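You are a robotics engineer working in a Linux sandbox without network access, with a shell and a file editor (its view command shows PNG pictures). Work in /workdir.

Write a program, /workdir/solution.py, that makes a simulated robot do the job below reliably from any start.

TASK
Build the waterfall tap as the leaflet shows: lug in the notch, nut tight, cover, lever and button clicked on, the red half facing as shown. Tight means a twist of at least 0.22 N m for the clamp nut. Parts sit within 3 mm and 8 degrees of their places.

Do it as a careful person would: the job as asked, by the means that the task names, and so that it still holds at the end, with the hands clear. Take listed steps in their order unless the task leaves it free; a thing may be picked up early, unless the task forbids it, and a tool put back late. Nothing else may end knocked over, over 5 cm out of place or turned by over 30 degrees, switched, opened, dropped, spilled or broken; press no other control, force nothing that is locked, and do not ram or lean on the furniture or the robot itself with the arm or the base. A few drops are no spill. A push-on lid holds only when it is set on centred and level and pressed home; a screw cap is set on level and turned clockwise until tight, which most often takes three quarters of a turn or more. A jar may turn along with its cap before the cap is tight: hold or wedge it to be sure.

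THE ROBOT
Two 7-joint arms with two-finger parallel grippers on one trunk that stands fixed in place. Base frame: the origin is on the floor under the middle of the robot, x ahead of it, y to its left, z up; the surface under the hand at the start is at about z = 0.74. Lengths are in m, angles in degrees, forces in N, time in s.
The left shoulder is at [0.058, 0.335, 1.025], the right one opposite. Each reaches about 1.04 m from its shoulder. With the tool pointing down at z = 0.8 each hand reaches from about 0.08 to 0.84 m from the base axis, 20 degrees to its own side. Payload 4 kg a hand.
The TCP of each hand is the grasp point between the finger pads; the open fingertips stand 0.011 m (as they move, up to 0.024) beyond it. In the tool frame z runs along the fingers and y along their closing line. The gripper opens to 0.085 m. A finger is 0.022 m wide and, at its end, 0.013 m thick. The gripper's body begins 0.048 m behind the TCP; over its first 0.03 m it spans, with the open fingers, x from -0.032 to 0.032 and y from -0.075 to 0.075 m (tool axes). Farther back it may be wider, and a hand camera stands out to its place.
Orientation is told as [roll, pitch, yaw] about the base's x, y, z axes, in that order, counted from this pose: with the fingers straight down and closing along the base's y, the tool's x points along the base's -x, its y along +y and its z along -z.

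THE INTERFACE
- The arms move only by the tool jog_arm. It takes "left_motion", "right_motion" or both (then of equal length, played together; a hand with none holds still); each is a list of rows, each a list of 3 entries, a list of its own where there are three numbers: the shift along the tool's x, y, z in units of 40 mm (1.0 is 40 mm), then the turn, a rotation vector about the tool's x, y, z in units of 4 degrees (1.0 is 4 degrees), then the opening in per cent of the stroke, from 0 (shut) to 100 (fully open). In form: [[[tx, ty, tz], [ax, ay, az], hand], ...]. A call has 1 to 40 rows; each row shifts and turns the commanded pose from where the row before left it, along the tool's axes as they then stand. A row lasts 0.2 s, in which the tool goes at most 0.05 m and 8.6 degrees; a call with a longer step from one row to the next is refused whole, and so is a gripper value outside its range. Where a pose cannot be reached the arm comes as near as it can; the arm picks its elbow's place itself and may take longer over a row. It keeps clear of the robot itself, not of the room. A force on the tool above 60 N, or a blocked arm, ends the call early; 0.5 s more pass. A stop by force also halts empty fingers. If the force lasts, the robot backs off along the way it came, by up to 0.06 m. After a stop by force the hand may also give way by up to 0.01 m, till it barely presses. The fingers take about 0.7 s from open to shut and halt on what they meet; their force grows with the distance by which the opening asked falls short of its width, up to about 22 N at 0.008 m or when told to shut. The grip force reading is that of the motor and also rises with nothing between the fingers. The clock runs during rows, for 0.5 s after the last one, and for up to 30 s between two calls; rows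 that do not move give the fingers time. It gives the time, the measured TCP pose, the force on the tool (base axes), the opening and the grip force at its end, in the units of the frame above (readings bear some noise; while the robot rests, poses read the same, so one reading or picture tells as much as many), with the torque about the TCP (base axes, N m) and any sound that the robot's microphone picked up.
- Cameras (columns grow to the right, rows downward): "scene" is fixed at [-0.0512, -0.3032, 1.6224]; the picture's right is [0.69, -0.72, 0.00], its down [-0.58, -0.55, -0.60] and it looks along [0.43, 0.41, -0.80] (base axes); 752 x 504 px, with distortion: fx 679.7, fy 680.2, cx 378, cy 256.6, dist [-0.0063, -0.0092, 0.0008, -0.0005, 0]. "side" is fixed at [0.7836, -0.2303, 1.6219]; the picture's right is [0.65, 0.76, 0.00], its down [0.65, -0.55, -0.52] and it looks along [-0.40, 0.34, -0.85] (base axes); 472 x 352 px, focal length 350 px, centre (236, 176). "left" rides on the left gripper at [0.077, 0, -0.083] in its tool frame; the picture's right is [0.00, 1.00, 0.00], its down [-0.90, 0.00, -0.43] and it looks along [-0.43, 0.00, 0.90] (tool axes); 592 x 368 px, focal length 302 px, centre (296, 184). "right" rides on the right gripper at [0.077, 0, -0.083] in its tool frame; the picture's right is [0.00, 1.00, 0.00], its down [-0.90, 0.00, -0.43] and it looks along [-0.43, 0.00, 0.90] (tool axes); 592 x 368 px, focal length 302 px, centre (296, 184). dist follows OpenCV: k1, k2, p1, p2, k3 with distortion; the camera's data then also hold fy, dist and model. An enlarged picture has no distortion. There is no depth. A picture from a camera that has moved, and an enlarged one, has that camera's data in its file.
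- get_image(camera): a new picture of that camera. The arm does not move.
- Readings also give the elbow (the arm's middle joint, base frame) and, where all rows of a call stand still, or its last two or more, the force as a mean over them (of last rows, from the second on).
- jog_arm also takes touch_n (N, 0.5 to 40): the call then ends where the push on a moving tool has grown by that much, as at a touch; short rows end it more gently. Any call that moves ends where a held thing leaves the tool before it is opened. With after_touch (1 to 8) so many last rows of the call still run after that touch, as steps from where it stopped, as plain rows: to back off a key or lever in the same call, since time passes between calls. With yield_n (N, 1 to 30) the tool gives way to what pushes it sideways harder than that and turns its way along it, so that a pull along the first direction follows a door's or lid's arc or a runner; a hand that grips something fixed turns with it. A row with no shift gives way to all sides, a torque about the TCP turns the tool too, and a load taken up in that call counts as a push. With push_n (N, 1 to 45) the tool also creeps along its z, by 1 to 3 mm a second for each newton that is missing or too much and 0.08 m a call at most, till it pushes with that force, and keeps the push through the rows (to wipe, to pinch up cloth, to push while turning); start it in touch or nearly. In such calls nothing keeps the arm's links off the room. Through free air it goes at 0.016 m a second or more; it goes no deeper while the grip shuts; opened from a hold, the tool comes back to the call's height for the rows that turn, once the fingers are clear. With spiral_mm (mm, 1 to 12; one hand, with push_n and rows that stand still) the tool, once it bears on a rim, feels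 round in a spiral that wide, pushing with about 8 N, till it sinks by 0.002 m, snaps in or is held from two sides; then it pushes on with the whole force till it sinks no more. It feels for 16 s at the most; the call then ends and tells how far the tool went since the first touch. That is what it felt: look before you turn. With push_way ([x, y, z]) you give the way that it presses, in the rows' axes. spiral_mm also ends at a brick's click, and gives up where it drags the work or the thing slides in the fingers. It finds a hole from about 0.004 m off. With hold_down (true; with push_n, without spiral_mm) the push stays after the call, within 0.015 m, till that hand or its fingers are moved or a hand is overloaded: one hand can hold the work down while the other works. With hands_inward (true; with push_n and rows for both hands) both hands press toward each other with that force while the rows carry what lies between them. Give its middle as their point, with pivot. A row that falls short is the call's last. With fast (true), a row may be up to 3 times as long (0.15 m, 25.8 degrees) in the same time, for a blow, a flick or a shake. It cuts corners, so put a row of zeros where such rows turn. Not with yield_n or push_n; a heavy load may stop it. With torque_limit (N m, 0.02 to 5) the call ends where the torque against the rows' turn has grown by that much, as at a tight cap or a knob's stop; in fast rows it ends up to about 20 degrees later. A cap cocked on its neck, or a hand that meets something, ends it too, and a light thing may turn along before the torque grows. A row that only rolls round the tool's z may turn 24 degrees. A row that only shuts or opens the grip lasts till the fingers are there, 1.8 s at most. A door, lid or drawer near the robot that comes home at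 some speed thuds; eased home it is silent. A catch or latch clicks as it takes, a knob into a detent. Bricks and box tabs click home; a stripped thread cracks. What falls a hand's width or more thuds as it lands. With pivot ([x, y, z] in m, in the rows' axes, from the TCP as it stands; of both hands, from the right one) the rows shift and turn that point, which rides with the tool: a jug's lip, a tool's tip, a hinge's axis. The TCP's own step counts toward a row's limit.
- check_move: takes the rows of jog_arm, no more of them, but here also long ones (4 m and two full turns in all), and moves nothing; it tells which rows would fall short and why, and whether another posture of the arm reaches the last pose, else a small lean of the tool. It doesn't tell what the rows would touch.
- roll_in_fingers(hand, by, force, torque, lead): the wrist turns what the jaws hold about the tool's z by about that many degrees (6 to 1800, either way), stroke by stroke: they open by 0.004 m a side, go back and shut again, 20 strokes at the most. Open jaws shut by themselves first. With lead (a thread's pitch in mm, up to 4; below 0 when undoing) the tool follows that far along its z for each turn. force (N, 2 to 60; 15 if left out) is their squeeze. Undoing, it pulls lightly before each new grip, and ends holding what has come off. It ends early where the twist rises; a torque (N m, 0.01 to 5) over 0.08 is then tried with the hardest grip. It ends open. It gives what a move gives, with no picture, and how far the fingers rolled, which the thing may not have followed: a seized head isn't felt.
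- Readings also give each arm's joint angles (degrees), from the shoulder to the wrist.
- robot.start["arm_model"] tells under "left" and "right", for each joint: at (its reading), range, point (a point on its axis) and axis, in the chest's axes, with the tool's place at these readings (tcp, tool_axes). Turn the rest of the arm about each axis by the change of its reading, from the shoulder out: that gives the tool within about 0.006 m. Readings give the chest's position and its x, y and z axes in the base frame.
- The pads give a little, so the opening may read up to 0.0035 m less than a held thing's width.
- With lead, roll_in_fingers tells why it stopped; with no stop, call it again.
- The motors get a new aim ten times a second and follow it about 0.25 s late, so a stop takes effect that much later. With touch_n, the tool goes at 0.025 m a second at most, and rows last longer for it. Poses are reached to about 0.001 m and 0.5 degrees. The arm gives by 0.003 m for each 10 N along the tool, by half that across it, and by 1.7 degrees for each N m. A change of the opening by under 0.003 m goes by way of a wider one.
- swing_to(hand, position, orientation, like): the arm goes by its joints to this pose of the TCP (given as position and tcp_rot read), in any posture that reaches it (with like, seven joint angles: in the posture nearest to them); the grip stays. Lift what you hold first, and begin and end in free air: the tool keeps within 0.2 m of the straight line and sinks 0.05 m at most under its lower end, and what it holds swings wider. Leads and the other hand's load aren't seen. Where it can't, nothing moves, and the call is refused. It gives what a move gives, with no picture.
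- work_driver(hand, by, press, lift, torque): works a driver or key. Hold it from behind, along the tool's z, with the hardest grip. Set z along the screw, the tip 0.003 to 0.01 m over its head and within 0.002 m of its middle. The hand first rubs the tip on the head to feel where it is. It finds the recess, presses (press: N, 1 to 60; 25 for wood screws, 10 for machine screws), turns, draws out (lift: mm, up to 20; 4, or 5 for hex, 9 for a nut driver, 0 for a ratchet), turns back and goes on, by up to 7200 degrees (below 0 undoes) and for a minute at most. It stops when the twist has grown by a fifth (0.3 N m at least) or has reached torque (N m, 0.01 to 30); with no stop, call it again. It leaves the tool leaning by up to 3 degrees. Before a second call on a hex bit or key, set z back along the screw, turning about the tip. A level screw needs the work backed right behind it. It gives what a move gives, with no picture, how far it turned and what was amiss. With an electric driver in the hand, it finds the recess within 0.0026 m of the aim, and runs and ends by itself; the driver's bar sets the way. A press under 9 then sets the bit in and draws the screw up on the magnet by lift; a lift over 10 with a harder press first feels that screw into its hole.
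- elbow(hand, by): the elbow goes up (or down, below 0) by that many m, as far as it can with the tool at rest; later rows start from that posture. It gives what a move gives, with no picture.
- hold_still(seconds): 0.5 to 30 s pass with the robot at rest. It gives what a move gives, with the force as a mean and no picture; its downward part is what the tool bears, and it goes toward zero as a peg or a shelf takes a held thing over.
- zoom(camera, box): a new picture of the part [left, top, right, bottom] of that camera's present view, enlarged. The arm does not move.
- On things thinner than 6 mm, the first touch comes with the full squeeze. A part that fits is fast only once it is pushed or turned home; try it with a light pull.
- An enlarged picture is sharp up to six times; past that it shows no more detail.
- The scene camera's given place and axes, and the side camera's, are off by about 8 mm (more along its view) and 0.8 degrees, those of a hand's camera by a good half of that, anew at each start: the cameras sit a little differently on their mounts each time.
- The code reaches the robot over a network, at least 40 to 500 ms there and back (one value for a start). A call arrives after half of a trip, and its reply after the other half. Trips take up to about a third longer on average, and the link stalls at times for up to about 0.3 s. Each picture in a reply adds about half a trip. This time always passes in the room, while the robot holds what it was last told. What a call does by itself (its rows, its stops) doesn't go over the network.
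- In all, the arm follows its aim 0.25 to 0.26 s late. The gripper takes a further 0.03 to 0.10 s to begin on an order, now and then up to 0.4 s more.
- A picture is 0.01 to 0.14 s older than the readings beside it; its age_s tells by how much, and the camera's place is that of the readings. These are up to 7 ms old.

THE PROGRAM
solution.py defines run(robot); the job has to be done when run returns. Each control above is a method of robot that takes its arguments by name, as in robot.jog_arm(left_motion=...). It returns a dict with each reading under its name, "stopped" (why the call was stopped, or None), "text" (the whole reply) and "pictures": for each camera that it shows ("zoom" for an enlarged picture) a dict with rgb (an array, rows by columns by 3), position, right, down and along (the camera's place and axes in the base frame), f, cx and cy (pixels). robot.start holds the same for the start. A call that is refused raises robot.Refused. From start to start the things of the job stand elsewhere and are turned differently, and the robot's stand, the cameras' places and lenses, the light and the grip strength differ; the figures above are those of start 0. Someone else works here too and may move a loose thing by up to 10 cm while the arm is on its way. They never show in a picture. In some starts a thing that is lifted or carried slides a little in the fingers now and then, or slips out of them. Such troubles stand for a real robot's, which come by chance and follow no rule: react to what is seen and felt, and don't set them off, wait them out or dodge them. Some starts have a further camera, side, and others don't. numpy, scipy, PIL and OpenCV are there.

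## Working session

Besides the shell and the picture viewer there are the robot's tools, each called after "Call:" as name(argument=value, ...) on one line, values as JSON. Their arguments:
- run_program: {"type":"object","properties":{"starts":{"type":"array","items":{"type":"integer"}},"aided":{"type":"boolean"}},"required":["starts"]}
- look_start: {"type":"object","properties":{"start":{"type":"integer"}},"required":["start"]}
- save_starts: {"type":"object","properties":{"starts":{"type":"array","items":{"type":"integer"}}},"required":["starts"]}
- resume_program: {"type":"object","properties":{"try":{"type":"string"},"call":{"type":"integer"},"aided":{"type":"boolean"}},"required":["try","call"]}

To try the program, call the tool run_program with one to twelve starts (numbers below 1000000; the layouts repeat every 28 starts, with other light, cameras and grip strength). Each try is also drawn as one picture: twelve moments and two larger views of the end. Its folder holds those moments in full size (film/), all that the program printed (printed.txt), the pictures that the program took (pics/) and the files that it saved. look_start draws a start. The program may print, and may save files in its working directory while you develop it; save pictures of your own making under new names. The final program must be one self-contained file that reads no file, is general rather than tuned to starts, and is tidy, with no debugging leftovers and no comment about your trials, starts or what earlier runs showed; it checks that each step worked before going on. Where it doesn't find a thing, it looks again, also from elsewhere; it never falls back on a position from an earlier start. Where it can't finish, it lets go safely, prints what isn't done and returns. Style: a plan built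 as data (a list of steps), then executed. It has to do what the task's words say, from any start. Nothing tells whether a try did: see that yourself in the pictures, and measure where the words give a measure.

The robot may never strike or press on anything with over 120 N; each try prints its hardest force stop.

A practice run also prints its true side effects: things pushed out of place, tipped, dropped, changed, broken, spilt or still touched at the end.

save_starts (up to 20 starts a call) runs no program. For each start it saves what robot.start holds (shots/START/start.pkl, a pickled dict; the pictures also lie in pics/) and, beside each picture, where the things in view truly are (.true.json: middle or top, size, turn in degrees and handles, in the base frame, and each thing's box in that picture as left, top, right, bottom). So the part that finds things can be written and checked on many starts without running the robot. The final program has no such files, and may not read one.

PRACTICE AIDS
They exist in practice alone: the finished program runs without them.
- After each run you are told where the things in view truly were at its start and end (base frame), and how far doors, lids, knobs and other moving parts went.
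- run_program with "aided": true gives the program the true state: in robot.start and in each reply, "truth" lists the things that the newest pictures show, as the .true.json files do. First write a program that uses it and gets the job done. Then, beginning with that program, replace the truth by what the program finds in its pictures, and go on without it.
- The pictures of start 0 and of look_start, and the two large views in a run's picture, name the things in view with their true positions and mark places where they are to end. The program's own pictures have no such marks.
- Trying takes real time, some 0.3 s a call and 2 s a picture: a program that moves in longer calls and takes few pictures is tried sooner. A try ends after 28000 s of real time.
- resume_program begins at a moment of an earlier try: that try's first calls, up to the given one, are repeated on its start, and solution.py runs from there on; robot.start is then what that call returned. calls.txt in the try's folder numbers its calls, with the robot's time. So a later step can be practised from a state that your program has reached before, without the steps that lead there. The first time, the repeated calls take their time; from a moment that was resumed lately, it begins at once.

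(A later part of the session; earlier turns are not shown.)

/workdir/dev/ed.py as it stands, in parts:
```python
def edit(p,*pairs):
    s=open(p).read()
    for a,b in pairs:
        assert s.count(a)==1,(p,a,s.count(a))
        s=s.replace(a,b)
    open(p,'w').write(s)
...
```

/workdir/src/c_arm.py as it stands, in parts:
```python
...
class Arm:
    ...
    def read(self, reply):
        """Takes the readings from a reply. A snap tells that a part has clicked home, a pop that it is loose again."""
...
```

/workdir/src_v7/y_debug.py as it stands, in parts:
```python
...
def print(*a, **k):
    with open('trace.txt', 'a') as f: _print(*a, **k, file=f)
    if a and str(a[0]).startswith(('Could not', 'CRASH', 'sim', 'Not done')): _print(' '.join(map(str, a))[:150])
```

```bash
cd /workdir && sed -n 370,700p src/e_task.py; cat src/y_debug.py
```

```text
        tag('hand over ' + name)  #DBG
        giver, taker = give.arm, take.arm
        giver.travel(self.load.tool_for(meeting), meeting[2, 3], loaded=True)
        place = self.load.place
        self.parked.discard(taker)
        taker.opening = take.opening
        taker.travel(place @ take.pick @ pose(-HOVER * Z), meeting[2, 3], loaded=True)
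        show_meeting(self, taker, giver)  #DBG
        taker.settle(place @ take.pick, finger_reach(take.hold.width) * Z)
        self.grip(name, rest, take, place, self.things['stand'].pose @ ROD_IN_STAND if name == 'rod' else take.goal)
        show_meeting(self, taker, giver)  #DBG
        giver.set_opening(give.opening)
        giver.move(giver.aim @ pose(-HOVER * Z), stride=8.0)
        self.park(giver)

    def take(self, name, rest, seats):
        """Takes a part up so that it can go to one of these seats in this rest; tells whether there was a way."""
        if abs(rest.tilt - self.rests[name].tilt) < 90:
            plan = self.plan_move(name, rest, self.things[name].pose, seats, self.arms)
            if plan:
                self.pick_up(name, plan)
        else:
            plan = self.plan_handover(name, rest, seats)
            if plan:
                self.hand_over(name, rest, *plan)
        return bool(plan)

    def set_down(self, goal, entry):
        """Carries the load to a pose at which it rests, and lets it go there."""
        load = self.load
        tag('set down ' + load.name)  #DBG
        self.go(self.use(load.arm), load.tool_for(goal, entry + 20))
        load.arm.settle(load.tool_for(goal, entry), load.held[:3, 3])
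        load.arm.lower(entry + 4, 3.0, stride=1.5)
        self.let_go(entry)

    def let_go(self, lift):
        move, self.load = self.load.move, None
        move.arm.set_opening(move.opening)
        move.arm.move(*way_out(move.arm.aim, lift)[1:], stride=10.0)

    def put_aside(self, name):
        """Moves a part to a clear place on the table, standing it up if it can; tells whether there was a way."""
        for rest in (RESTS[name][0], self.rests[name]):
            if (rest.tilt or name != 'rod') and self.take(name, rest, self.seats_on_table(name, rest)):
                move = self.load.move
                self.set_down(move.goal, move.seat.entry)
                if not self.identify(name, table_rests(name), Body(rest.solids, move.goal)):
                    self.find(name)
                return True
        return False

    def relay(self, name):
        """Puts a part aside or, where no grasp reaches it, a loose one next to it."""
        skin = self.things[name].skin(4)
        loose = [part for part in SEATS if part in self.things and part not in self.fitted]
        gaps = {part: self.things[part].distance(skin).min() for part in loose}
        if not any(self.put_aside(part) for part in sorted(gaps, key=gaps.get) if gaps[part] < 80):
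            raise Setback(f'no grasp reaches the {name}')

    # Fitting parts

    def post_witness(self):
        """Brings the free hand's camera to where it sees the load from the side; gives the arms that see it.
        The shiny rod shows well only against the dark plate."""
        holder, body = self.load.arm, self.load.body
        arm, middle = self.partner(holder), body.ball()[0]
        hand, bones = hand_skin(arm.opening), holder.bones(holder.tool)
        holding = Body(hand_solids(holder.gap), holder.tool)
        clutter, skin = Clutter(self.others() + [holding]), thinned(body.skin(4), 60)
        if self.load.name == 'rod':
            skin = carry(body.pose, np.outer(np.arange(-12, 22, 3), Z))

        def cost(tool):
            effort = arm.strain(tool) + arm.nearness(tool, bones)
            if effort == np.inf or clutter.room(tool, hand) < 12 or holding.distance(carry(tool, hand)).min() < 40:
                return np.inf
            eye = carry(tool, CAMERA_PLACE)
            sight = unit(middle - eye)
            effort += 4 * clutter.hidden(skin, tool) + abs(sight @ holder.tool[:3, 0]) + 2 * abs(sight[2])
            if self.load.name == 'rod':
                backdrop = eye + (skin - eye) * (eye[2] - PLATE_HEIGHT / 2) / (eye[2] - skin[:, 2:])
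                effort += 8 * (Body(PLATE, self.tap).distance(backdrop) > 0).mean()
            return effort

        tools = [sighting(middle, distance, side + 180, 22, lean * np.cross(Z, heading(side)))
                 for side in arm.outward * np.arange(60, 151, 15) for lean in (12, 20, 30) for distance in (380, 450)]
        tools += [about(carry(tool, CAMERA_PLACE), -20 * Y) @ tool for tool in tools]
        costs = [cost(tool) for tool in tools]
        note('  witness', min(costs), np.argmin(costs), tools[np.argmin(costs)][:3, 3])  #DBG
        if min(costs) < np.inf:
            self.parked.discard(arm)
            with suppress(Setback):
                arm.travel(tools[np.argmin(costs)], 260)
                return [holder, arm]
        return [holder]

    @staticmethod
    def watch(arms, body):
        middle, radius = body.ball()
        return [arm.look(middle, radius + 10) for arm in arms]

    def track_load(self, watchers):
        arm = self.load.arm
        gripper = Body([*finger_solids(arm.gap), PALM], arm.tool)
        self.load.track(self.watch(watchers, self.load.body), [*self.others(), gripper])

    def insert(self):
        """Carries the load over its seat and feels it home; gives the arms that see it there."""
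        load = self.load
        arm, goal, seat = load.arm, load.move.goal, load.move.seat
        tag('insert ' + load.name)  #DBG
        self.go(arm, load.tool_for(goal, seat.entry + 15))
        watchers = self.post_witness()
        arm.clicked = False
        play = seat.entry - 5 if load.name == 'rod' else 3.5 if seat.clicks else 2.5

        def is_home():
            self.track_load(watchers)
            miss = carry(load.place, seat.entry * Z) - carry(goal, seat.entry * Z)
            show_insert(load, miss)  #DBG
            return miss[2] < play and np.linalg.norm(miss[:2]) < 5.5

        for _ in range(3):
            for _ in range(2 if load.name == 'rod' else 1):
                self.track_load(watchers)
                arm.settle(load.tool_for(goal, seat.entry + 3), load.held[:3, 3])
            for feel in range(1 if load.name == 'rod' else 3):
                if feel:
                    arm.jog([arm.aim] * 3, push_n=8, spiral_mm=3, push_way=(-arm.aim[2, :3]).tolist())
                arm.lower(load.place[2, 3] - goal[2, 3] + (0 if seat.short else 4), 4.0)
                if seat.clicks and arm.clicked or is_home() and (not seat.clicks or self.press_home(arm)):
                    return watchers
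            arm.move(raised(arm.aim, goal[2, 3] + seat.entry + 12 - load.place[2, 3]), stride=4.0)
        raise Setback(f'the {load.name} does not go in')

    @staticmethod
    def press_home(arm):
        """Presses on the load till it has clicked, and tells whether it has."""
        for force in (8.0, 14.0):
            arm.lower(10, force, stride=1.0)
            if arm.clicked:
                break
        return arm.clicked

    def inspect(self, name, home, views):
        """Seeks a part on or over its seat in these views, and notes it as fitted if it is home."""
        rest, seat, others = RESTS[name][0], SEATS[name], self.others(name)
        places = [raised(home.pose, by) for by in np.r_[0:seat.entry + 3:0.5, -0.5:-3:-0.5]]
        start = places[scan(views, rest.solids, places, others).argmax()]
        spreads = (0.5, 0.5, 1, *[3 if name == 'rod' else 0.3] * 2, 3 if seat.keyed else 0.01)
        place = fit(views, rest.solids, lambda values: start @ pose(values[:3], values[3:]), spreads, others, 1.5, 1.0)
        body = Body(rest.solids, place)
        show_seated(name, views, body, others, home.pose)  #DBG
        if likeness(views, body, others) > rest.match:
            if (name in self.clicked) if seat.clicks else (place[2, 3] < home.pose[2, 3] + 3):
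                self.fitted.add(name)
            self.things[name], self.rests[name] = home if name in self.fitted else body, rest

    def check_seat(self, name, watchers=(), sunk=0.0):
        """Tells whether a part is home, as these arms see it or else from two other sides."""
        tag('seated ' + name)  #DBG
        home = self.seated(name, sunk)
        self.fitted.discard(name)
        if watchers:
            self.inspect(name, home, self.watch(watchers, home))
        if name not in self.fitted:
            self.inspect(name, home, self.look_round(home, self.others(name)))
        return name in self.fitted

    def make_room(self, name, later):
        """Moves a later part aside if no hand could take it once this one is fitted."""
        if later not in self.things:
            self.find(later)
        now, self.things = self.things, {**self.things, name: self.seated(name)}
        move = self.plan_move(later, self.rests[later], now[later].pose, self.seats_on_tap(later), self.arms)
        self.things = now
        if not move:
            self.relay(later)

    def fetch(self, name):
        """Gets a part into a hand that can fit it. What has fallen over is first stood up on the table, bar the rod."""
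        for _ in range(RELAYS):
            ready = name == 'rod' or not self.rests[name].tilt
            if ready and self.take(name, RESTS[name][0], self.seats_on_tap(name)):
                return
            self.relay(name)
        raise Setback(f'no grasp takes the {name} to its seat')

    def fit_part(self, name):
        """Brings a part from wherever it is, in the hand or on the table, to its seat, and sees that it is home."""
        if self.load is None and name not in self.things:
            self.find(name)
        if name in self.fitted:
            return
        if self.load is None:
            self.fetch(name)
        watchers, move = self.insert(), self.load.move
        self.let_go(move.seat.entry)
        if move.arm.clicked:
            self.clicked.add(name)
        if not self.check_seat(name, watchers):
            raise Setback(f'the {name} is not on its seat')

    def tighten_nut(self):
        """Rolls the nut down till the twist rises to the torque, and sees that it has sunk by its travel."""
        tag('tighten')  #DBG
        nut, hold = self.things['nut'], RESTS['nut'][0].holds[0]
        at = carry(nut.pose, (hold.band[0] + finger_reach(hold.width)) * Z)
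        arm = self.use(min(self.arms, key=lambda a: np.linalg.norm(a.shoulder - at) + 40 * (a in self.parked)))
        tool = tool_pose(at, arm.easy_yaw(tool_pose(at, 0)))
        arm.opening = hold.width + FINGER_PLAYS[0]
        self.go(arm, raised(tool, 30))
        arm.settle(tool, 20 * Z)
        for _ in range(4):
            arm.read(arm.ask('roll_in_fingers', hand=arm.side, by=1800, force=22, torque=NUT_TORQUE, lead=NUT_PITCH))
            print(arm.reply['text'][:100].split('\n')[0], arm.reply['stopped'], arm.tool[:3, 3] - at)  #DBG
            tight = 'rose to the torque' in arm.reply['text']
            if tight:
                break
        arm.aim, arm.opening = arm.tool, arm.gap
        arm.move(raised(arm.aim, 70), stride=15.0)
        if not self.check_seat('nut', [arm], NUT_TRAVEL) or not tight:
            raise Setback('the nut is not tight')

    def face_button(self):
        """Looks at the red half and, if that faces aside, turns the button and clicks it in again."""
        home, others = self.seated('button'), self.others('button')
        for _ in range(3):
            self.fit_part('button')
            tag('face button')  #DBG
            spin = button_spin(self.look_round(home, others), home.pose, others)
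            note('face', spin, versus('button', home.pose))  #DBG
            if spin is None:
                raise Setback('the face of the button is not in sight')
            if abs(spin) < 5:
                return
            self.things['button'] = askew = Body(home.solids, home.pose @ pose(turn=spin * Z))
            move = self.plan_move('button', self.rests['button'], askew.pose, self.seats_on_tap('button'), self.arms)
            if not move:
                raise Setback('no grasp reaches the button')
            arm, turns = move.arm, [*np.linspace(0, spin, abs(spin) // 2), spin, spin]
            arm.clicked = True
            self.reach('button', move)
            arm.jog([about(self.load.home[:3, 3], -turn * Z) @ arm.aim for turn in turns], torque_limit=0.15)
            if arm.clicked:
                self.let_go(move.seat.entry)
                self.things['button'] = home
            if not arm.clicked:
                self.fitted.discard('button')
                self.clicked.discard('button')
        raise Setback('the red half faces aside')

    def recover(self, giving_up):
        """Brings the hands back to a state from which a step can begin. A part is put back, but the rod,
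        for which that is as hard as fitting it, stays in the hand for the next attempt."""
        tag('recover')  #DBG
        load = self.load
        if load and load.arm.gap < load.move.hold.width - 4:
            self.load = None
        for arm in self.arms:
            if arm not in self.parked and not (self.load and arm is load.arm):
                with suppress(Setback):
                    arm.set_opening(max(arm.gap + FINGER_PLAYS[1], 20))
                    arm.move(*way_out(arm.aim, 16 if arm.tool[2, 3] < 230 else 0)[1:], stride=10.0)
        if self.load and (giving_up or load.name != 'rod' or load.rest.tilt):
            with suppress(Setback):
                self.set_down(load.home, self.lift(load.name, load.home))


# ---------------------------------------------------------------- the plan

Step = namedtuple('Step', 'title action arguments', defaults=[()])
PLAN = [
    Step('find the tap', Job.find_tap),
    Step('measure the tap and the cameras', Job.calibrate),
    Step('find the leaflet', Job.find_leaflet),
    Step('find the parts', Job.find_parts),
    Step('set the comb into the spout', Job.fit_part, ['comb']),
    Step('set the cartridge in, lug in the notch', Job.fit_part, ['cartridge']),
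    Step('set the nut on', Job.fit_part, ['nut']),
    Step('tighten the nut', Job.tighten_nut),
    Step('click the cover on', Job.fit_part, ['cover']),
    Step('keep the button within reach', Job.make_room, ['lever', 'button']),
    Step('click the lever on', Job.fit_part, ['lever']),
    Step('click the button in', Job.fit_part, ['button']),
    Step('face the red half to the left, as seen from the spout', Job.face_button),
    Step('set the rod into its guide', Job.fit_part, ['rod']),
    Step('take the hands clear', Job.clear_hands),
]


def perform(job, step):
    """Does one step, trying again after a setback, and tells whether it worked."""
    for attempt in range(1, ATTEMPTS + 1):
        try:
            step.action(job, *step.arguments)
            return True
        except Setback as setback:
            print(f'Could not {step.title}: {setback}')
            job.recover(giving_up=attempt == ATTEMPTS)
            if 'not in sight' in str(setback) or 'no grasp' in str(setback): break  #DBG
    return False


def run(robot):
    job = Job(robot)
    DBG['job'] = job  #DBG
    for number, step in enumerate(PLAN):
        if not perform(job, step):
            with suppress(Setback):
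                job.clear_hands()
            print('Not done:', '; '.join(left.title for left in PLAN[number:]))
            return


import pickle, time
DBG = dict(log=[], tag='', truth={}, elbow=[], t0=time.time(), verbose=False, n=0)
SHORT = {'flow comb': 'comb', 'tap cartridge': 'cartridge', 'pop-up rod': 'rod', 'clamp nut': 'nut', 'dome cover': 'cover',
         'mixer lever': 'lever', 'red and blue index button': 'button', 'rod stand': 'stand', 'leaflet': 'leaflet'}
def note_truth(reply):
    for t in reply.get('truth') or []:
        if t['name'] in SHORT: DBG['truth'][SHORT[t['name']]] = dict(t, time=DBG.get('time',0))
def trace(arm, reply):
    note_truth(reply)
    DBG['time'] = reply['time_s']
    DBG['elbow'].append((reply['time_s'], arm.side, reply[arm.side + '_elbow'], reply[arm.side + '_joint angles'], arm.tool[:3, 3].round(), round(arm.twist(arm.tool))))
    known = ('time_s', 'left_', 'right_', 'chest', 'left joints', 'right joints', 'stopped in', 'picture', 'truth', 'zoom')
    extra = ' | '.join(x for x in reply.get('text', '').split('\n') if x and not x.startswith(known))
    if DBG['verbose'] or reply.get('stopped') or 'heard' in extra or 'leant' in extra:
        if not reply.get('pictures'):
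            print(f"    [{reply['time_s']:.0f}] {DBG['tag']} {arm.side[0]} {arm.tool[:3,3].round(1)} F{arm.force} gap {arm.gap:.1f} | {(reply.get('stopped') or '').split('; the commanded')[0].replace('the force on the tool changed by as much as was asked', 'touch').replace('stopped in ', '')} | {extra[:300]}")
def record(arm, reply):
    (name, pic), = reply['pictures'].items(); note_truth(reply)
    DBG['log'].append(dict(tag=DBG['tag'], side=arm.side, name=name, pic={k: v for k, v in pic.items() if k != 'rgb'}, png=cv2.imencode('.png', pic['rgb'])[1],
                           tool=arm.tool.copy(), gap=arm.gap, mount=arm.mount.copy(), truth=reply.get('truth'), time=DBG['time']))
def tag(text): DBG['tag'] = text
def dump(**extra):
    pickle.dump(dict(log=DBG['log'], elbow=DBG['elbow'], **extra), open('log.pkl', 'wb'))
    e = [x for x in DBG['elbow'] if x[1] == 'left']
    print('sim', DBG['time'], 'real', round(time.time() - DBG['t0']), 'pictures', len(DBG['log']), 'calls', len(DBG['elbow']), 'max left elbow y', max(x[2][1] for x in e), 'swings', DBG.get('swings'), 'turn', np.round(max(DBG.get('turns', [0])), 1))
def truth_of(name):
    t = DBG['truth'][name]; c = to_mm(t['centre']); yaw = t['yaw'] - 90
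    back = {'lever': 22, 'cartridge': 1.5}.get(name, 0)
    return pose([*(c - back * heading(yaw))[:2], t['foot_top_z'][0] * 1000 - TABLE_HEIGHT], yaw * Z)
np.set_printoptions(precision=1, suppress=True, linewidth=200)
def fmt(a):
    if isinstance(a, np.ndarray) and a.shape == (4, 4): return f'{a[:3,3]}r{turn_of(a)}'
    if isinstance(a, np.ndarray): return np.array2string(a, precision=2)
    if isinstance(a, (float, np.floating)): return f'{a:.2f}'
    return str(a)
def note(*a): print(f"[{DBG.get('time',0):.0f}]", *map(fmt, a))
def versus(name, place):
    if name not in DBG['truth']: return ''
    t = DBG['truth'][name]; E = truth_of(name); e = (bearing(place[:3, 0]) - bearing(E[:3, 0]) + 180) % 360 - 180
    return f"err {place[:3,3]-E[:3,3]} yaw {e:.0f} tilt {t['tilt']}" + ('' if t['time'] == DBG['time'] else ' (stale)')
def keep(name, body, others, views):
    for l in DBG['log'][-len(views):]: l.setdefault('bodies', []).append((name, body.pose.copy())); l['things'] = {k: b.pose for k, b in DBG['job'].things.items()}
def show_measure(name, views, body, others, score):
    keep(name, body, others, views); note(DBG['tag'], name, 'like', score, body.pose[:3, 3], versus(name, body.pose))
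def show_load(load, views, place, others, start):
    body = Body(load.rest.solids, place); keep(load.name, body, others, views); arm = load.move.arm
    for l in DBG['log'][-len(views):]: l['prior'] = load.place; l['holder'] = (arm.tool.copy(), arm.gap); l['things'] = {k: b.pose for k, b in DBG['job'].things.items()}; l['band'] = load.move.hold.band
    d = inverse(arm.tool) @ place; ref = load.held
    true = carry(inverse(arm.tool), truth_of(load.name)[:3, 3]).round(1) if load.name in DBG['truth'] else ''
    note('  load', load.name, 'like', np.array([likeness([view], body, others) for view in views]), 'gap', round(arm.gap, 1), 'scan', start[[0, 1, 3]], 'shift', (d[:3, 3] - ref[:3, 3]).round(1), 'turn', turn_of(d @ inverse(ref)).round(1), 'true', true, versus(load.name, place))
def show_handover(name, plans):
    if not plans: return note('handover', name, None)
    c, g, t, m = min(plans, key=lambda p: p[0])
    note('handover', name, len(plans), 'cost', c, 'giver', g.arm.side, 'room', room_between(g, t), 'postures', g.arm.posture(m @ g.pick).round(), t.arm.posture(m @ t.pick).round(), 'leans', [round(angle_between((m @ x.pick)[:3, 2], -Z)) for x in (g, t)])
def show_meeting(job, taker, giver):
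    note('  meeting', 'taker', taker.joints, taker.force, taker.gap, taker.tool[:3, 3] - taker.aim[:3, 3], 'giver', giver.joints, giver.gap, versus(job.load.name, job.load.place)); job.watch([taker], job.load.body)
    keep(job.load.name, job.load.body, [], [0])
def show_move(name, place, move):
    if move.arm is None: return note('plan', name, None)
    t = (move.goal if place is None else place) @ move.pick; g = move.goal @ move.pick; a = move.arm
    note('plan', name, a.side, 'cost', move.cost, 'open', move.opening, 'leans', round(angle_between(t[:3, 2], -Z)), round(angle_between(g[:3, 2], -Z)), 'tcp', move.pick[:3, 3].round(1), 'twists', round(a.twist(t)), round(a.twist(g)), 'len', round(np.linalg.norm(a.to_wrist(t))), round(np.linalg.norm(a.to_wrist(g))))
def show_insert(load, miss):
    note('  insert', load.name, 'off', miss, 'click', load.move.arm.clicked)
def show_seated(name, views, body, others, goal):
    keep(name, body, others, views)
    for l in DBG['log'][-len(views):]: l['prior'] = goal; l['things'] = {k: b.pose for k, b in DBG['job'].things.items()}
    note('  seated', name, 'like', np.array([likeness([v], body, others) for v in views]), 'fit', body.pose[:3, 3] - goal[:3, 3], turn_of(inverse(goal) @ body.pose), 'goal vs truth', versus(name, goal))
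_run = run
def run(robot):
    import traceback
    try: _run(robot)
    except Exception as e:
        print(traceback.format_exc()); print('CRASH', repr(e)[:200])
    job = DBG['job']; dump(things={k: b.pose for k, b in job.things.items()}, mounts={a.side: a.mount for a in job.arms})

_print = print
def print(*a, **k):
    with open('trace.txt', 'a') as f: _print(*a, **k, file=f)
    if a and str(a[0]).startswith(('Could not', 'CRASH', 'sim', 'Not done')): _print(' '.join(map(str, a))[:150])
```

```bash
cd /workdir && export OMP_NUM_THREADS=1 OPENBLAS_NUM_THREADS=1 && cat dev/build.py && python3 - <<'EOF'
exec(open('dev/ed.py').read())
edit('src/e_task.py',("        except Setback as setback:\n            print(f'Could not {step.title}: {setback}')","        except (Setback, ValueError) as setback:\n            print(f'Could not {step.title}: {setback}')"))
EOF
sh dev/b.sh && (time timeout 500 python3 dev/plan1.py 0,7) 2>&1 | tail -30
```

```text
import sys,glob,re
def build(parts,out,debug=False):
    s=''.join(open(p).read() for p in parts)
    if not debug: s=''.join(l for l in s.splitlines(True) if '#DBG' not in l)
    open(out,'w').write(s)
if __name__=='__main__':
    out=sys.argv[1]; dbg=sys.argv[2]=='dbg'
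    build(sys.argv[3:],out,dbg)
1914 solution.py
0 [455.  20.] | com l 5.1 p12 | car l 2.4 p0 | nut l 2.4 p0 | cov l 2.6 p0 | lev r 2.7 p0 | but r 3.1 p0 | rod l 4.5 p0 40s
7 [455.  20.] | com r 2.8 p0 | car l 2.4 p0 | nut l 3.2 p0 | cov l 3.4 p0 | lev l 2.4 p0 | but r 7.6 p12 | rod l 4.6 p0 68s

real	1m9.324s
user	1m35.817s
sys	0m0.199s
```

```bash
cd /workdir && cp -r src src_v8 && python3 dev/build.py solution.py no src/a_shapes.py src/b_vision.py src/c_arm.py src/d_parts.py src/e_task.py && python3 -c "import solution" && python3 -m pyflakes solution.py; grep -n "DBG\|note(\|tag(\|show_" solution.py; wc -l solution.py
```

```text
1796 solution.py
python3.13: No module named pyflakes
```

Call:
run_program(starts=[170,171,172,173,174,175,176,177,178,179,180,181], aided=false)

```text
start 170: the program ran to its end; ended at 895 s after 388 calls; force stops 0; side effects: none; picture: runs/040_start170/film.png
truly, at the start (base frame, m): flow comb middle [0.523, 0.096, 0.753], turned 20.0 degrees; tap cartridge middle [0.639, -0.076, 0.775], turned 74.0 degrees; pop-up rod middle [0.425, 0.127, 0.79], turned -95.0 degrees; clamp nut middle [0.664, 0.221, 0.748], turned -82.0 degrees; dome cover middle [0.447, -0.066, 0.753], turned -172.0 degrees; mixer lever middle [0.54, -0.064, 0.752], turned -152.0 degrees; red and blue index button middle [0.38, -0.039, 0.747], turned -78.0 degrees; rod stand middle [0.425, 0.128, 0.756], turned -95.0 degrees; leaflet middle [0.837, -0.094, 0.873], turned -76.0 degrees
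truly, at the end (base frame, m): flow comb middle [0.429, 0.019, 0.815], turned -90.0 degrees; tap cartridge middle [0.504, 0.02, 0.851], turned -89.0 degrees; pop-up rod middle [0.547, 0.019, 0.8], turned 160.0 degrees; dome cover middle [0.505, 0.02, 0.857], turned -128.0 degrees; mixer lever middle [0.483, 0.02, 0.885], turned -91.0 degrees; red and blue index button middle [0.505, 0.02, 0.899], turned -90.0 degrees; rod stand middle [0.425, 0.128, 0.756], turned -95.0 degrees

start 171: the program ran to its end; ended at 957 s after 374 calls; force stops 0; side effects: none; picture: runs/040_start171/film.png
truly, at the start (base frame, m): flow comb middle [0.511, 0.281, 0.753], turned 79.0 degrees; tap cartridge middle [0.287, -0.094, 0.775], turned -87.0 degrees; pop-up rod middle [0.318, 0.062, 0.79], turned -90.0 degrees; clamp nut middle [0.374, 0.143, 0.748], turned 65.0 degrees; dome cover middle [0.52, -0.272, 0.753], turned 160.0 degrees; mixer lever middle [0.473, 0.099, 0.752], turned -77.0 degrees; red and blue index button middle [0.294, -0.182, 0.747], turned -72.0 degrees; leaflet middle [0.665, 0.084, 0.873], turned -95.0 degrees; rod stand middle [0.317, 0.063, 0.756], turned -90.0 degrees
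truly, at the end (base frame, m): flow comb middle [0.33, -0.03, 0.815], turned 90.0 degrees; tap cartridge middle [0.403, -0.03, 0.851], turned -91.0 degrees; pop-up rod middle [0.447, -0.03, 0.8], turned 15.0 degrees; clamp nut middle [0.405, -0.03, 0.853], turned 110.0 degrees; dome cover middle [0.405, -0.03, 0.857], turned -103.0 degrees; mixer lever middle [0.383, -0.031, 0.885], turned -88.0 degrees; red and blue index button middle [0.405, -0.03, 0.899], turned -90.0 degrees; rod stand middle [0.317, 0.062, 0.756], turned -90.0 degrees

start 172: the program ran to its end; ended at 2373 s after 909 calls; force stops 0; side effects: none; picture: runs/040_start172/film.png
truly, at the start (base frame, m): flow comb middle [0.504, 0.114, 0.753], turned 106.0 degrees; tap cartridge middle [0.337, -0.251, 0.775], turned -144.0 degrees; pop-up rod middle [0.453, 0.193, 0.79], turned -120.0 degrees; clamp nut middle [0.329, 0.072, 0.748], turned -159.0 degrees; dome cover middle [0.36, -0.167, 0.753], turned -118.0 degrees; mixer lever middle [0.53, -0.252, 0.752], turned -145.0 degrees; red and blue index button middle [0.336, 0.169, 0.747], turned 45.0 degrees; rod stand middle [0.453, 0.195, 0.756], turned -120.0 degrees; leaflet middle [0.712, 0.072, 0.873], turned -84.0 degrees
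truly, at the end (base frame, m): flow comb middle [0.33, -0.031, 0.815], turned 90.0 degrees; tap cartridge middle [0.403, -0.03, 0.851], turned -91.0 degrees; pop-up rod middle [0.447, -0.03, 0.8], turned -27.0 degrees; clamp nut middle [0.405, -0.03, 0.853], turned -66.0 degrees; dome cover middle [0.405, -0.03, 0.857], turned -59.0 degrees; mixer lever middle [0.383, -0.03, 0.885], turned -90.0 degrees; red and blue index button middle [0.405, -0.03, 0.899], turned -90.0 degrees; rod stand middle [0.453, 0.195, 0.756], turned -120.0 degrees
Could not set the cartridge in, lug in the notch: the cartridge does not go in
Could not set the cartridge in, lug in the notch: stopped in row 8 (right hand): the held thing left the tool; the commanded pose is now the measured one
Could not set the cartridge in, lug in the notch: stopped in row 8 (right hand): the held thing left the tool; the commanded pose is now the measured one
Could not set the rod into its guide: stopped in row 13 (left hand): the held thing left the tool; the commanded pose is now the measured one
Could not set the rod into its guide: the fingers missed the rod
Could not set the rod into its guide: the fingers missed the rod
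Could not set the rod into its guide: the fingers missed the rod

start 173: the program ran to its end; ended at 870 s after 377 calls; force stops 0; side effects: none; picture: runs/040_start173/film.png
truly, at the start (base frame, m): flow comb middle [0.442, 0.205, 0.753], turned -121.0 degrees; tap cartridge middle [0.409, 0.133, 0.775], turned 15.0 degrees; pop-up rod middle [0.335, 0.117, 0.79], turned -114.0 degrees; clamp nut middle [0.339, 0.274, 0.748], turned 59.0 degrees; dome cover middle [0.367, -0.185, 0.753], turned 10.0 degrees; mixer lever middle [0.448, -0.287, 0.752], turned -51.0 degrees; red and blue index button middle [0.394, -0.095, 0.747], turned -58.0 degrees; rod stand middle [0.335, 0.119, 0.756], turned -114.0 degrees; leaflet middle [0.734, 0.147, 0.873], turned -99.0 degrees
truly, at the end (base frame, m): flow comb middle [0.33, 0.02, 0.815], turned 90.0 degrees; tap cartridge middle [0.403, 0.02, 0.851], turned -90.0 degrees; pop-up rod middle [0.447, 0.02, 0.8], turned -9.0 degrees; clamp nut middle [0.405, 0.02, 0.853], turned -63.0 degrees; dome cover middle [0.405, 0.02, 0.857], turned 25.0 degrees; mixer lever middle [0.383, 0.02, 0.885], turned -89.0 degrees; red and blue index button middle [0.405, 0.02, 0.899], turned -88.0 degrees; rod stand middle [0.335, 0.119, 0.756], turned -114.0 degrees

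start 174: the program ran to its end; ended at 994 s after 368 calls; force stops 0; side effects: none; picture: runs/040_start174/film.png
truly, at the start (base frame, m): flow comb middle [0.414, -0.017, 0.753], turned 1.0 degrees; tap cartridge middle [0.533, 0.311, 0.775], turned 109.0 degrees; pop-up rod middle [0.682, 0.245, 0.79], turned -71.0 degrees; clamp nut middle [0.529, 0.194, 0.748], turned 179.0 degrees; dome cover middle [0.468, -0.105, 0.753], turned -5.0 degrees; mixer lever middle [0.52, -0.193, 0.752], turned -112.0 degrees; red and blue index button middle [0.694, -0.202, 0.747], turned 130.0 degrees
truly, at the end (base frame, m): flow comb middle [0.48, 0.02, 0.815], turned -90.0 degrees; tap cartridge middle [0.553, 0.02, 0.851], turned -90.0 degrees; pop-up rod middle [0.597, 0.02, 0.8], turned -11.0 degrees; clamp nut middle [0.555, 0.02, 0.853], turned -108.0 degrees; dome cover middle [0.555, 0.02, 0.857], turned 100.0 degrees; mixer lever middle [0.533, 0.02, 0.885], turned -90.0 degrees; red and blue index button middle [0.555, 0.02, 0.899], turned -90.0 degrees

start 175: the program ran to its end; ended at 905 s after 360 calls; force stops 0; side effects: none; picture: runs/040_start175/film.png
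truly, at the start (base frame, m): flow comb middle [0.39, 0.1, 0.753], turned -109.0 degrees; tap cartridge middle [0.559, 0.337, 0.775], turned -171.0 degrees; pop-up rod middle [0.487, 0.163, 0.79], turned -86.0 degrees; clamp nut middle [0.366, 0.235, 0.748], turned 104.0 degrees; dome cover middle [0.544, 0.022, 0.753], turned 61.0 degrees; mixer lever middle [0.418, -0.112, 0.752], turned -55.0 degrees; red and blue index button middle [0.317, 0.029, 0.747], turned -79.0 degrees; rod stand middle [0.486, 0.164, 0.756], turned -86.0 degrees; leaflet middle [0.785, -0.002, 0.873], turned -74.0 degrees
truly, at the end (base frame, m): flow comb middle [0.38, 0.02, 0.815], turned -90.0 degrees; tap cartridge middle [0.453, 0.02, 0.851], turned -93.0 degrees; pop-up rod middle [0.497, 0.019, 0.8], turned 18.0 degrees; clamp nut middle [0.455, 0.02, 0.853], turned 123.0 degrees; dome cover middle [0.455, 0.02, 0.857], turned 31.0 degrees; mixer lever middle [0.433, 0.02, 0.885], turned -90.0 degrees; red and blue index button middle [0.455, 0.02, 0.899], turned -90.0 degrees; rod stand middle [0.486, 0.163, 0.756], turned -87.0 degrees

start 176: the program ran to its end; ended at 995 s after 377 calls; force stops 0; side effects: none; picture: runs/040_start176/film.png
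truly, at the start (base frame, m): flow comb middle [0.399, -0.05, 0.753], turned -118.0 degrees; tap cartridge middle [0.308, -0.222, 0.775], turned -143.0 degrees; pop-up rod middle [0.446, 0.119, 0.79], turned -91.0 degrees; clamp nut middle [0.277, -0.09, 0.748], turned 27.0 degrees; dome cover middle [0.513, -0.038, 0.753], turned -125.0 degrees; mixer lever middle [0.486, -0.368, 0.752], turned -4.0 degrees; red and blue index button middle [0.479, -0.102, 0.747], turned 123.0 degrees; rod stand middle [0.445, 0.12, 0.756], turned -91.0 degrees; leaflet middle [0.718, -0.246, 0.873], turned -99.0 degrees
truly, at the end (base frame, m): flow comb middle [0.329, -0.13, 0.815], turned -90.0 degrees; tap cartridge middle [0.404, -0.13, 0.851], turned -90.0 degrees; pop-up rod middle [0.447, -0.131, 0.8], turned 13.0 degrees; clamp nut middle [0.405, -0.13, 0.853], turned 12.0 degrees; dome cover middle [0.405, -0.13, 0.857], turned -65.0 degrees; mixer lever middle [0.383, -0.13, 0.885], turned -89.0 degrees; red and blue index button middle [0.405, -0.13, 0.899], turned -89.0 degrees; rod stand middle [0.445, 0.119, 0.756], turned -91.0 degrees

start 177: the program ran to its end; ended at 977 s after 392 calls; force stops 0; side effects: none; picture: runs/040_start177/film.png
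truly, at the start (base frame, m): flow comb middle [0.501, 0.126, 0.753], turned 78.0 degrees; tap cartridge middle [0.403, -0.014, 0.775], turned -180.0 degrees; pop-up rod middle [0.589, 0.133, 0.79], turned -64.0 degrees; clamp nut middle [0.363, 0.058, 0.748], turned -143.0 degrees; dome cover middle [0.428, -0.202, 0.753], turned 146.0 degrees; mixer lever middle [0.603, 0.022, 0.752], turned -147.0 degrees; red and blue index button middle [0.514, 0.036, 0.747], turned -40.0 degrees; rod stand middle [0.588, 0.134, 0.756], turned -64.0 degrees; leaflet middle [0.828, -0.2, 0.873], turned -72.0 degrees
truly, at the end (base frame, m): flow comb middle [0.43, -0.08, 0.815], turned 90.0 degrees; tap cartridge middle [0.503, -0.08, 0.851], turned -92.0 degrees; pop-up rod middle [0.547, -0.081, 0.8], turned 40.0 degrees; clamp nut middle [0.505, -0.08, 0.853], turned -57.0 degrees; dome cover middle [0.505, -0.08, 0.857], turned 176.0 degrees; mixer lever middle [0.482, -0.08, 0.885], turned -89.0 degrees; red and blue index button middle [0.504, -0.08, 0.899], turned -90.0 degrees; rod stand middle [0.588, 0.133, 0.756], turned -64.0 degrees
Could not click the lever on: the fingers missed the lever

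start 178: the program ran to its end; ended at 1039 s after 384 calls; force stops 0; side effects: none; picture: runs/040_start178/film.png
truly, at the start (base frame, m): flow comb middle [0.287, 0.192, 0.753], turned 145.0 degrees; tap cartridge middle [0.343, 0.119, 0.775], turned -71.0 degrees; pop-up rod middle [0.364, 0.222, 0.79], turned -116.0 degrees; clamp nut middle [0.5, 0.074, 0.748], turned 170.0 degrees; dome cover middle [0.356, -0.083, 0.753], turned -106.0 degrees; mixer lever middle [0.386, -0.285, 0.752], turned -25.0 degrees; red and blue index button middle [0.337, -0.197, 0.747], turned -41.0 degrees; rod stand middle [0.364, 0.223, 0.756], turned -116.0 degrees; leaflet middle [0.746, 0.101, 0.873], turned -99.0 degrees
truly, at the end (base frame, m): flow comb middle [0.33, 0.019, 0.815], turned 90.0 degrees; tap cartridge middle [0.404, 0.02, 0.851], turned -91.0 degrees; pop-up rod middle [0.447, 0.02, 0.8], turned -101.0 degrees; clamp nut middle [0.405, 0.02, 0.853], turned 166.0 degrees; dome cover middle [0.405, 0.02, 0.857], turned -105.0 degrees; mixer lever middle [0.383, 0.02, 0.885], turned -89.0 degrees; red and blue index button middle [0.405, 0.02, 0.899], turned -90.0 degrees; rod stand middle [0.364, 0.223, 0.756], turned -116.0 degrees

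start 179: the program ran to its end; ended at 861 s after 354 calls; force stops 0; side effects: none; picture: runs/040_start179/film.png
truly, at the start (base frame, m): flow comb middle [0.517, 0.233, 0.753], turned 43.0 degrees; tap cartridge middle [0.421, 0.394, 0.775], turned -23.0 degrees; pop-up rod middle [0.361, 0.319, 0.79], turned -115.0 degrees; clamp nut middle [0.337, 0.181, 0.748], turned -23.0 degrees; dome cover middle [0.404, -0.163, 0.753], turned 136.0 degrees; mixer lever middle [0.51, -0.186, 0.752], turned -128.0 degrees; red and blue index button middle [0.482, -0.023, 0.747], turned 124.0 degrees; rod stand middle [0.361, 0.321, 0.756], turned -115.0 degrees; leaflet middle [0.713, -0.012, 0.873], turned -94.0 degrees
truly, at the end (base frame, m): flow comb middle [0.38, 0.07, 0.815], turned -90.0 degrees; tap cartridge middle [0.453, 0.07, 0.851], turned -90.0 degrees; pop-up rod middle [0.497, 0.07, 0.8], turned -115.0 degrees; clamp nut middle [0.455, 0.07, 0.853], turned -8.0 degrees; dome cover middle [0.455, 0.07, 0.857], turned 91.0 degrees; mixer lever middle [0.433, 0.07, 0.885], turned -90.0 degrees; red and blue index button middle [0.455, 0.07, 0.899], turned -90.0 degrees; rod stand middle [0.361, 0.32, 0.756], turned -115.0 degrees

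start 180: the program ran to its end; ended at 1079 s after 388 calls; force stops 0; side effects: none; picture: runs/040_start180/film.png
truly, at the start (base frame, m): flow comb middle [0.379, -0.209, 0.753], turned -171.0 degrees; tap cartridge middle [0.363, 0.07, 0.775], turned 174.0 degrees; pop-up rod middle [0.432, 0.116, 0.79], turned -79.0 degrees; clamp nut middle [0.274, 0.03, 0.748], turned 39.0 degrees; dome cover middle [0.466, -0.286, 0.753], turned -94.0 degrees; mixer lever middle [0.293, -0.235, 0.752], turned 102.0 degrees; red and blue index button middle [0.551, -0.058, 0.747], turned 47.0 degrees; rod stand middle [0.431, 0.118, 0.756], turned -79.0 degrees; leaflet middle [0.734, -0.176, 0.873], turned -78.0 degrees
truly, at the end (base frame, m): flow comb middle [0.33, -0.08, 0.815], turned -90.0 degrees; tap cartridge middle [0.403, -0.08, 0.851], turned -87.0 degrees; pop-up rod middle [0.447, -0.08, 0.8], turned 26.0 degrees; clamp nut middle [0.405, -0.08, 0.853], turned 24.0 degrees; dome cover middle [0.405, -0.08, 0.857], turned -65.0 degrees; mixer lever middle [0.383, -0.08, 0.885], turned -90.0 degrees; red and blue index button middle [0.405, -0.08, 0.899], turned -89.0 degrees; rod stand middle [0.431, 0.118, 0.756], turned -79.0 degrees

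start 181: the program ran to its end; ended at 920 s after 381 calls; force stops 0; side effects: none; picture: runs/040_start181/film.png
truly, at the start (base frame, m): flow comb middle [0.389, -0.157, 0.753], turned 21.0 degrees; tap cartridge middle [0.546, -0.202, 0.775], turned 45.0 degrees; pop-up rod middle [0.364, 0.139, 0.79], turned -127.0 degrees; clamp nut middle [0.566, 0.14, 0.748], turned -87.0 degrees; dome cover middle [0.581, -0.096, 0.753], turned -90.0 degrees; mixer lever middle [0.413, -0.277, 0.752], turned -111.0 degrees; red and blue index button middle [0.594, -0.283, 0.747], turned 22.0 degrees; rod stand middle [0.365, 0.14, 0.756], turned -127.0 degrees
truly, at the end (base frame, m): flow comb middle [0.38, -0.081, 0.815], turned 90.0 degrees; tap cartridge middle [0.454, -0.08, 0.851], turned -89.0 degrees; pop-up rod middle [0.497, -0.081, 0.8], turned -22.0 degrees; clamp nut middle [0.455, -0.08, 0.853], turned -17.0 degrees; dome cover middle [0.455, -0.08, 0.857], turned -75.0 degrees; mixer lever middle [0.433, -0.08, 0.885], turned -90.0 degrees; red and blue index button middle [0.455, -0.08, 0.899], turned -90.0 degrees; rod stand middle [0.365, 0.14, 0.756], turned -127.0 degrees
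Could not click the button in: stopped in row 12 (right hand): the held thing left the tool; the commanded pose is now the measured one
```

View /workdir/runs/040_start172/film.png

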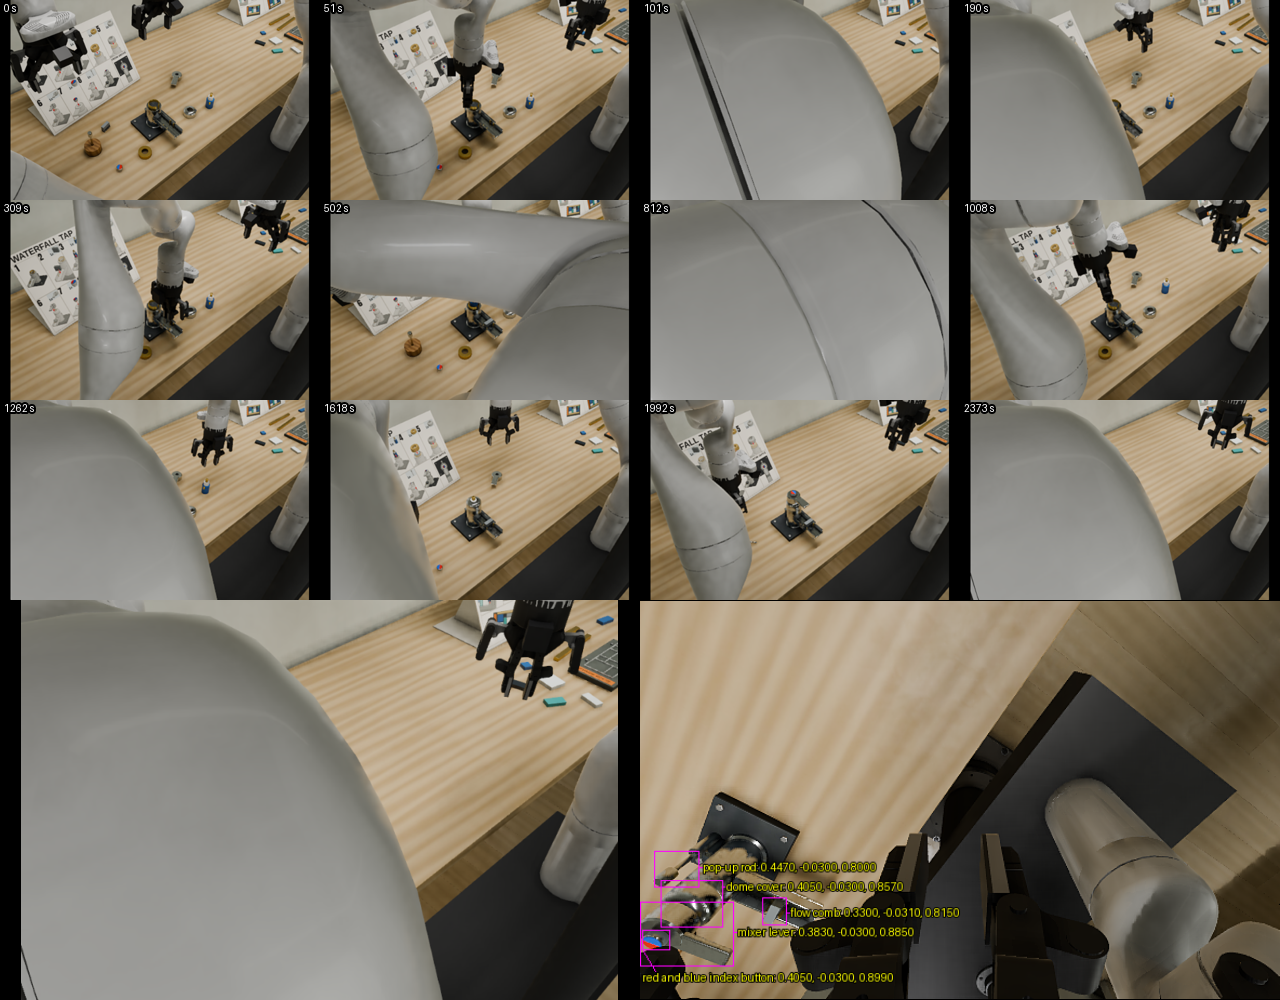

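```bash
cd /workdir/runs/040_start172 && ls | head -30 && ls pics | wc -l && cat printed.txt && head -5 calls.txt | cut -c1-250 && grep -n -i "left the tool\|thud\|heard" calls.txt | cut -c1-260
```

```text
calls.txt
film
film.png
pics
printed.txt
solution.py
368
Could not set the cartridge in, lug in the notch: the cartridge does not go in
Could not set the cartridge in, lug in the notch: stopped in row 8 (right hand): the held thing left the tool; the commanded pose is now the measured one
Could not set the cartridge in, lug in the notch: stopped in row 8 (right hand): the held thing left the tool; the commanded pose is now the measured one
Could not set the rod into its guide: stopped in row 13 (left hand): the held thing left the tool; the commanded pose is now the measured one
Could not set the rod into its guide: the fingers missed the rod
Could not set the rod into its guide: the fingers missed the rod
Could not set the rod into its guide: the fingers missed the rod
1 4.3 s jog_arm
2 7.4 s jog_arm
3 7.6 s get_image
4 12.3 s jog_arm
5 15.3 s jog_arm
```

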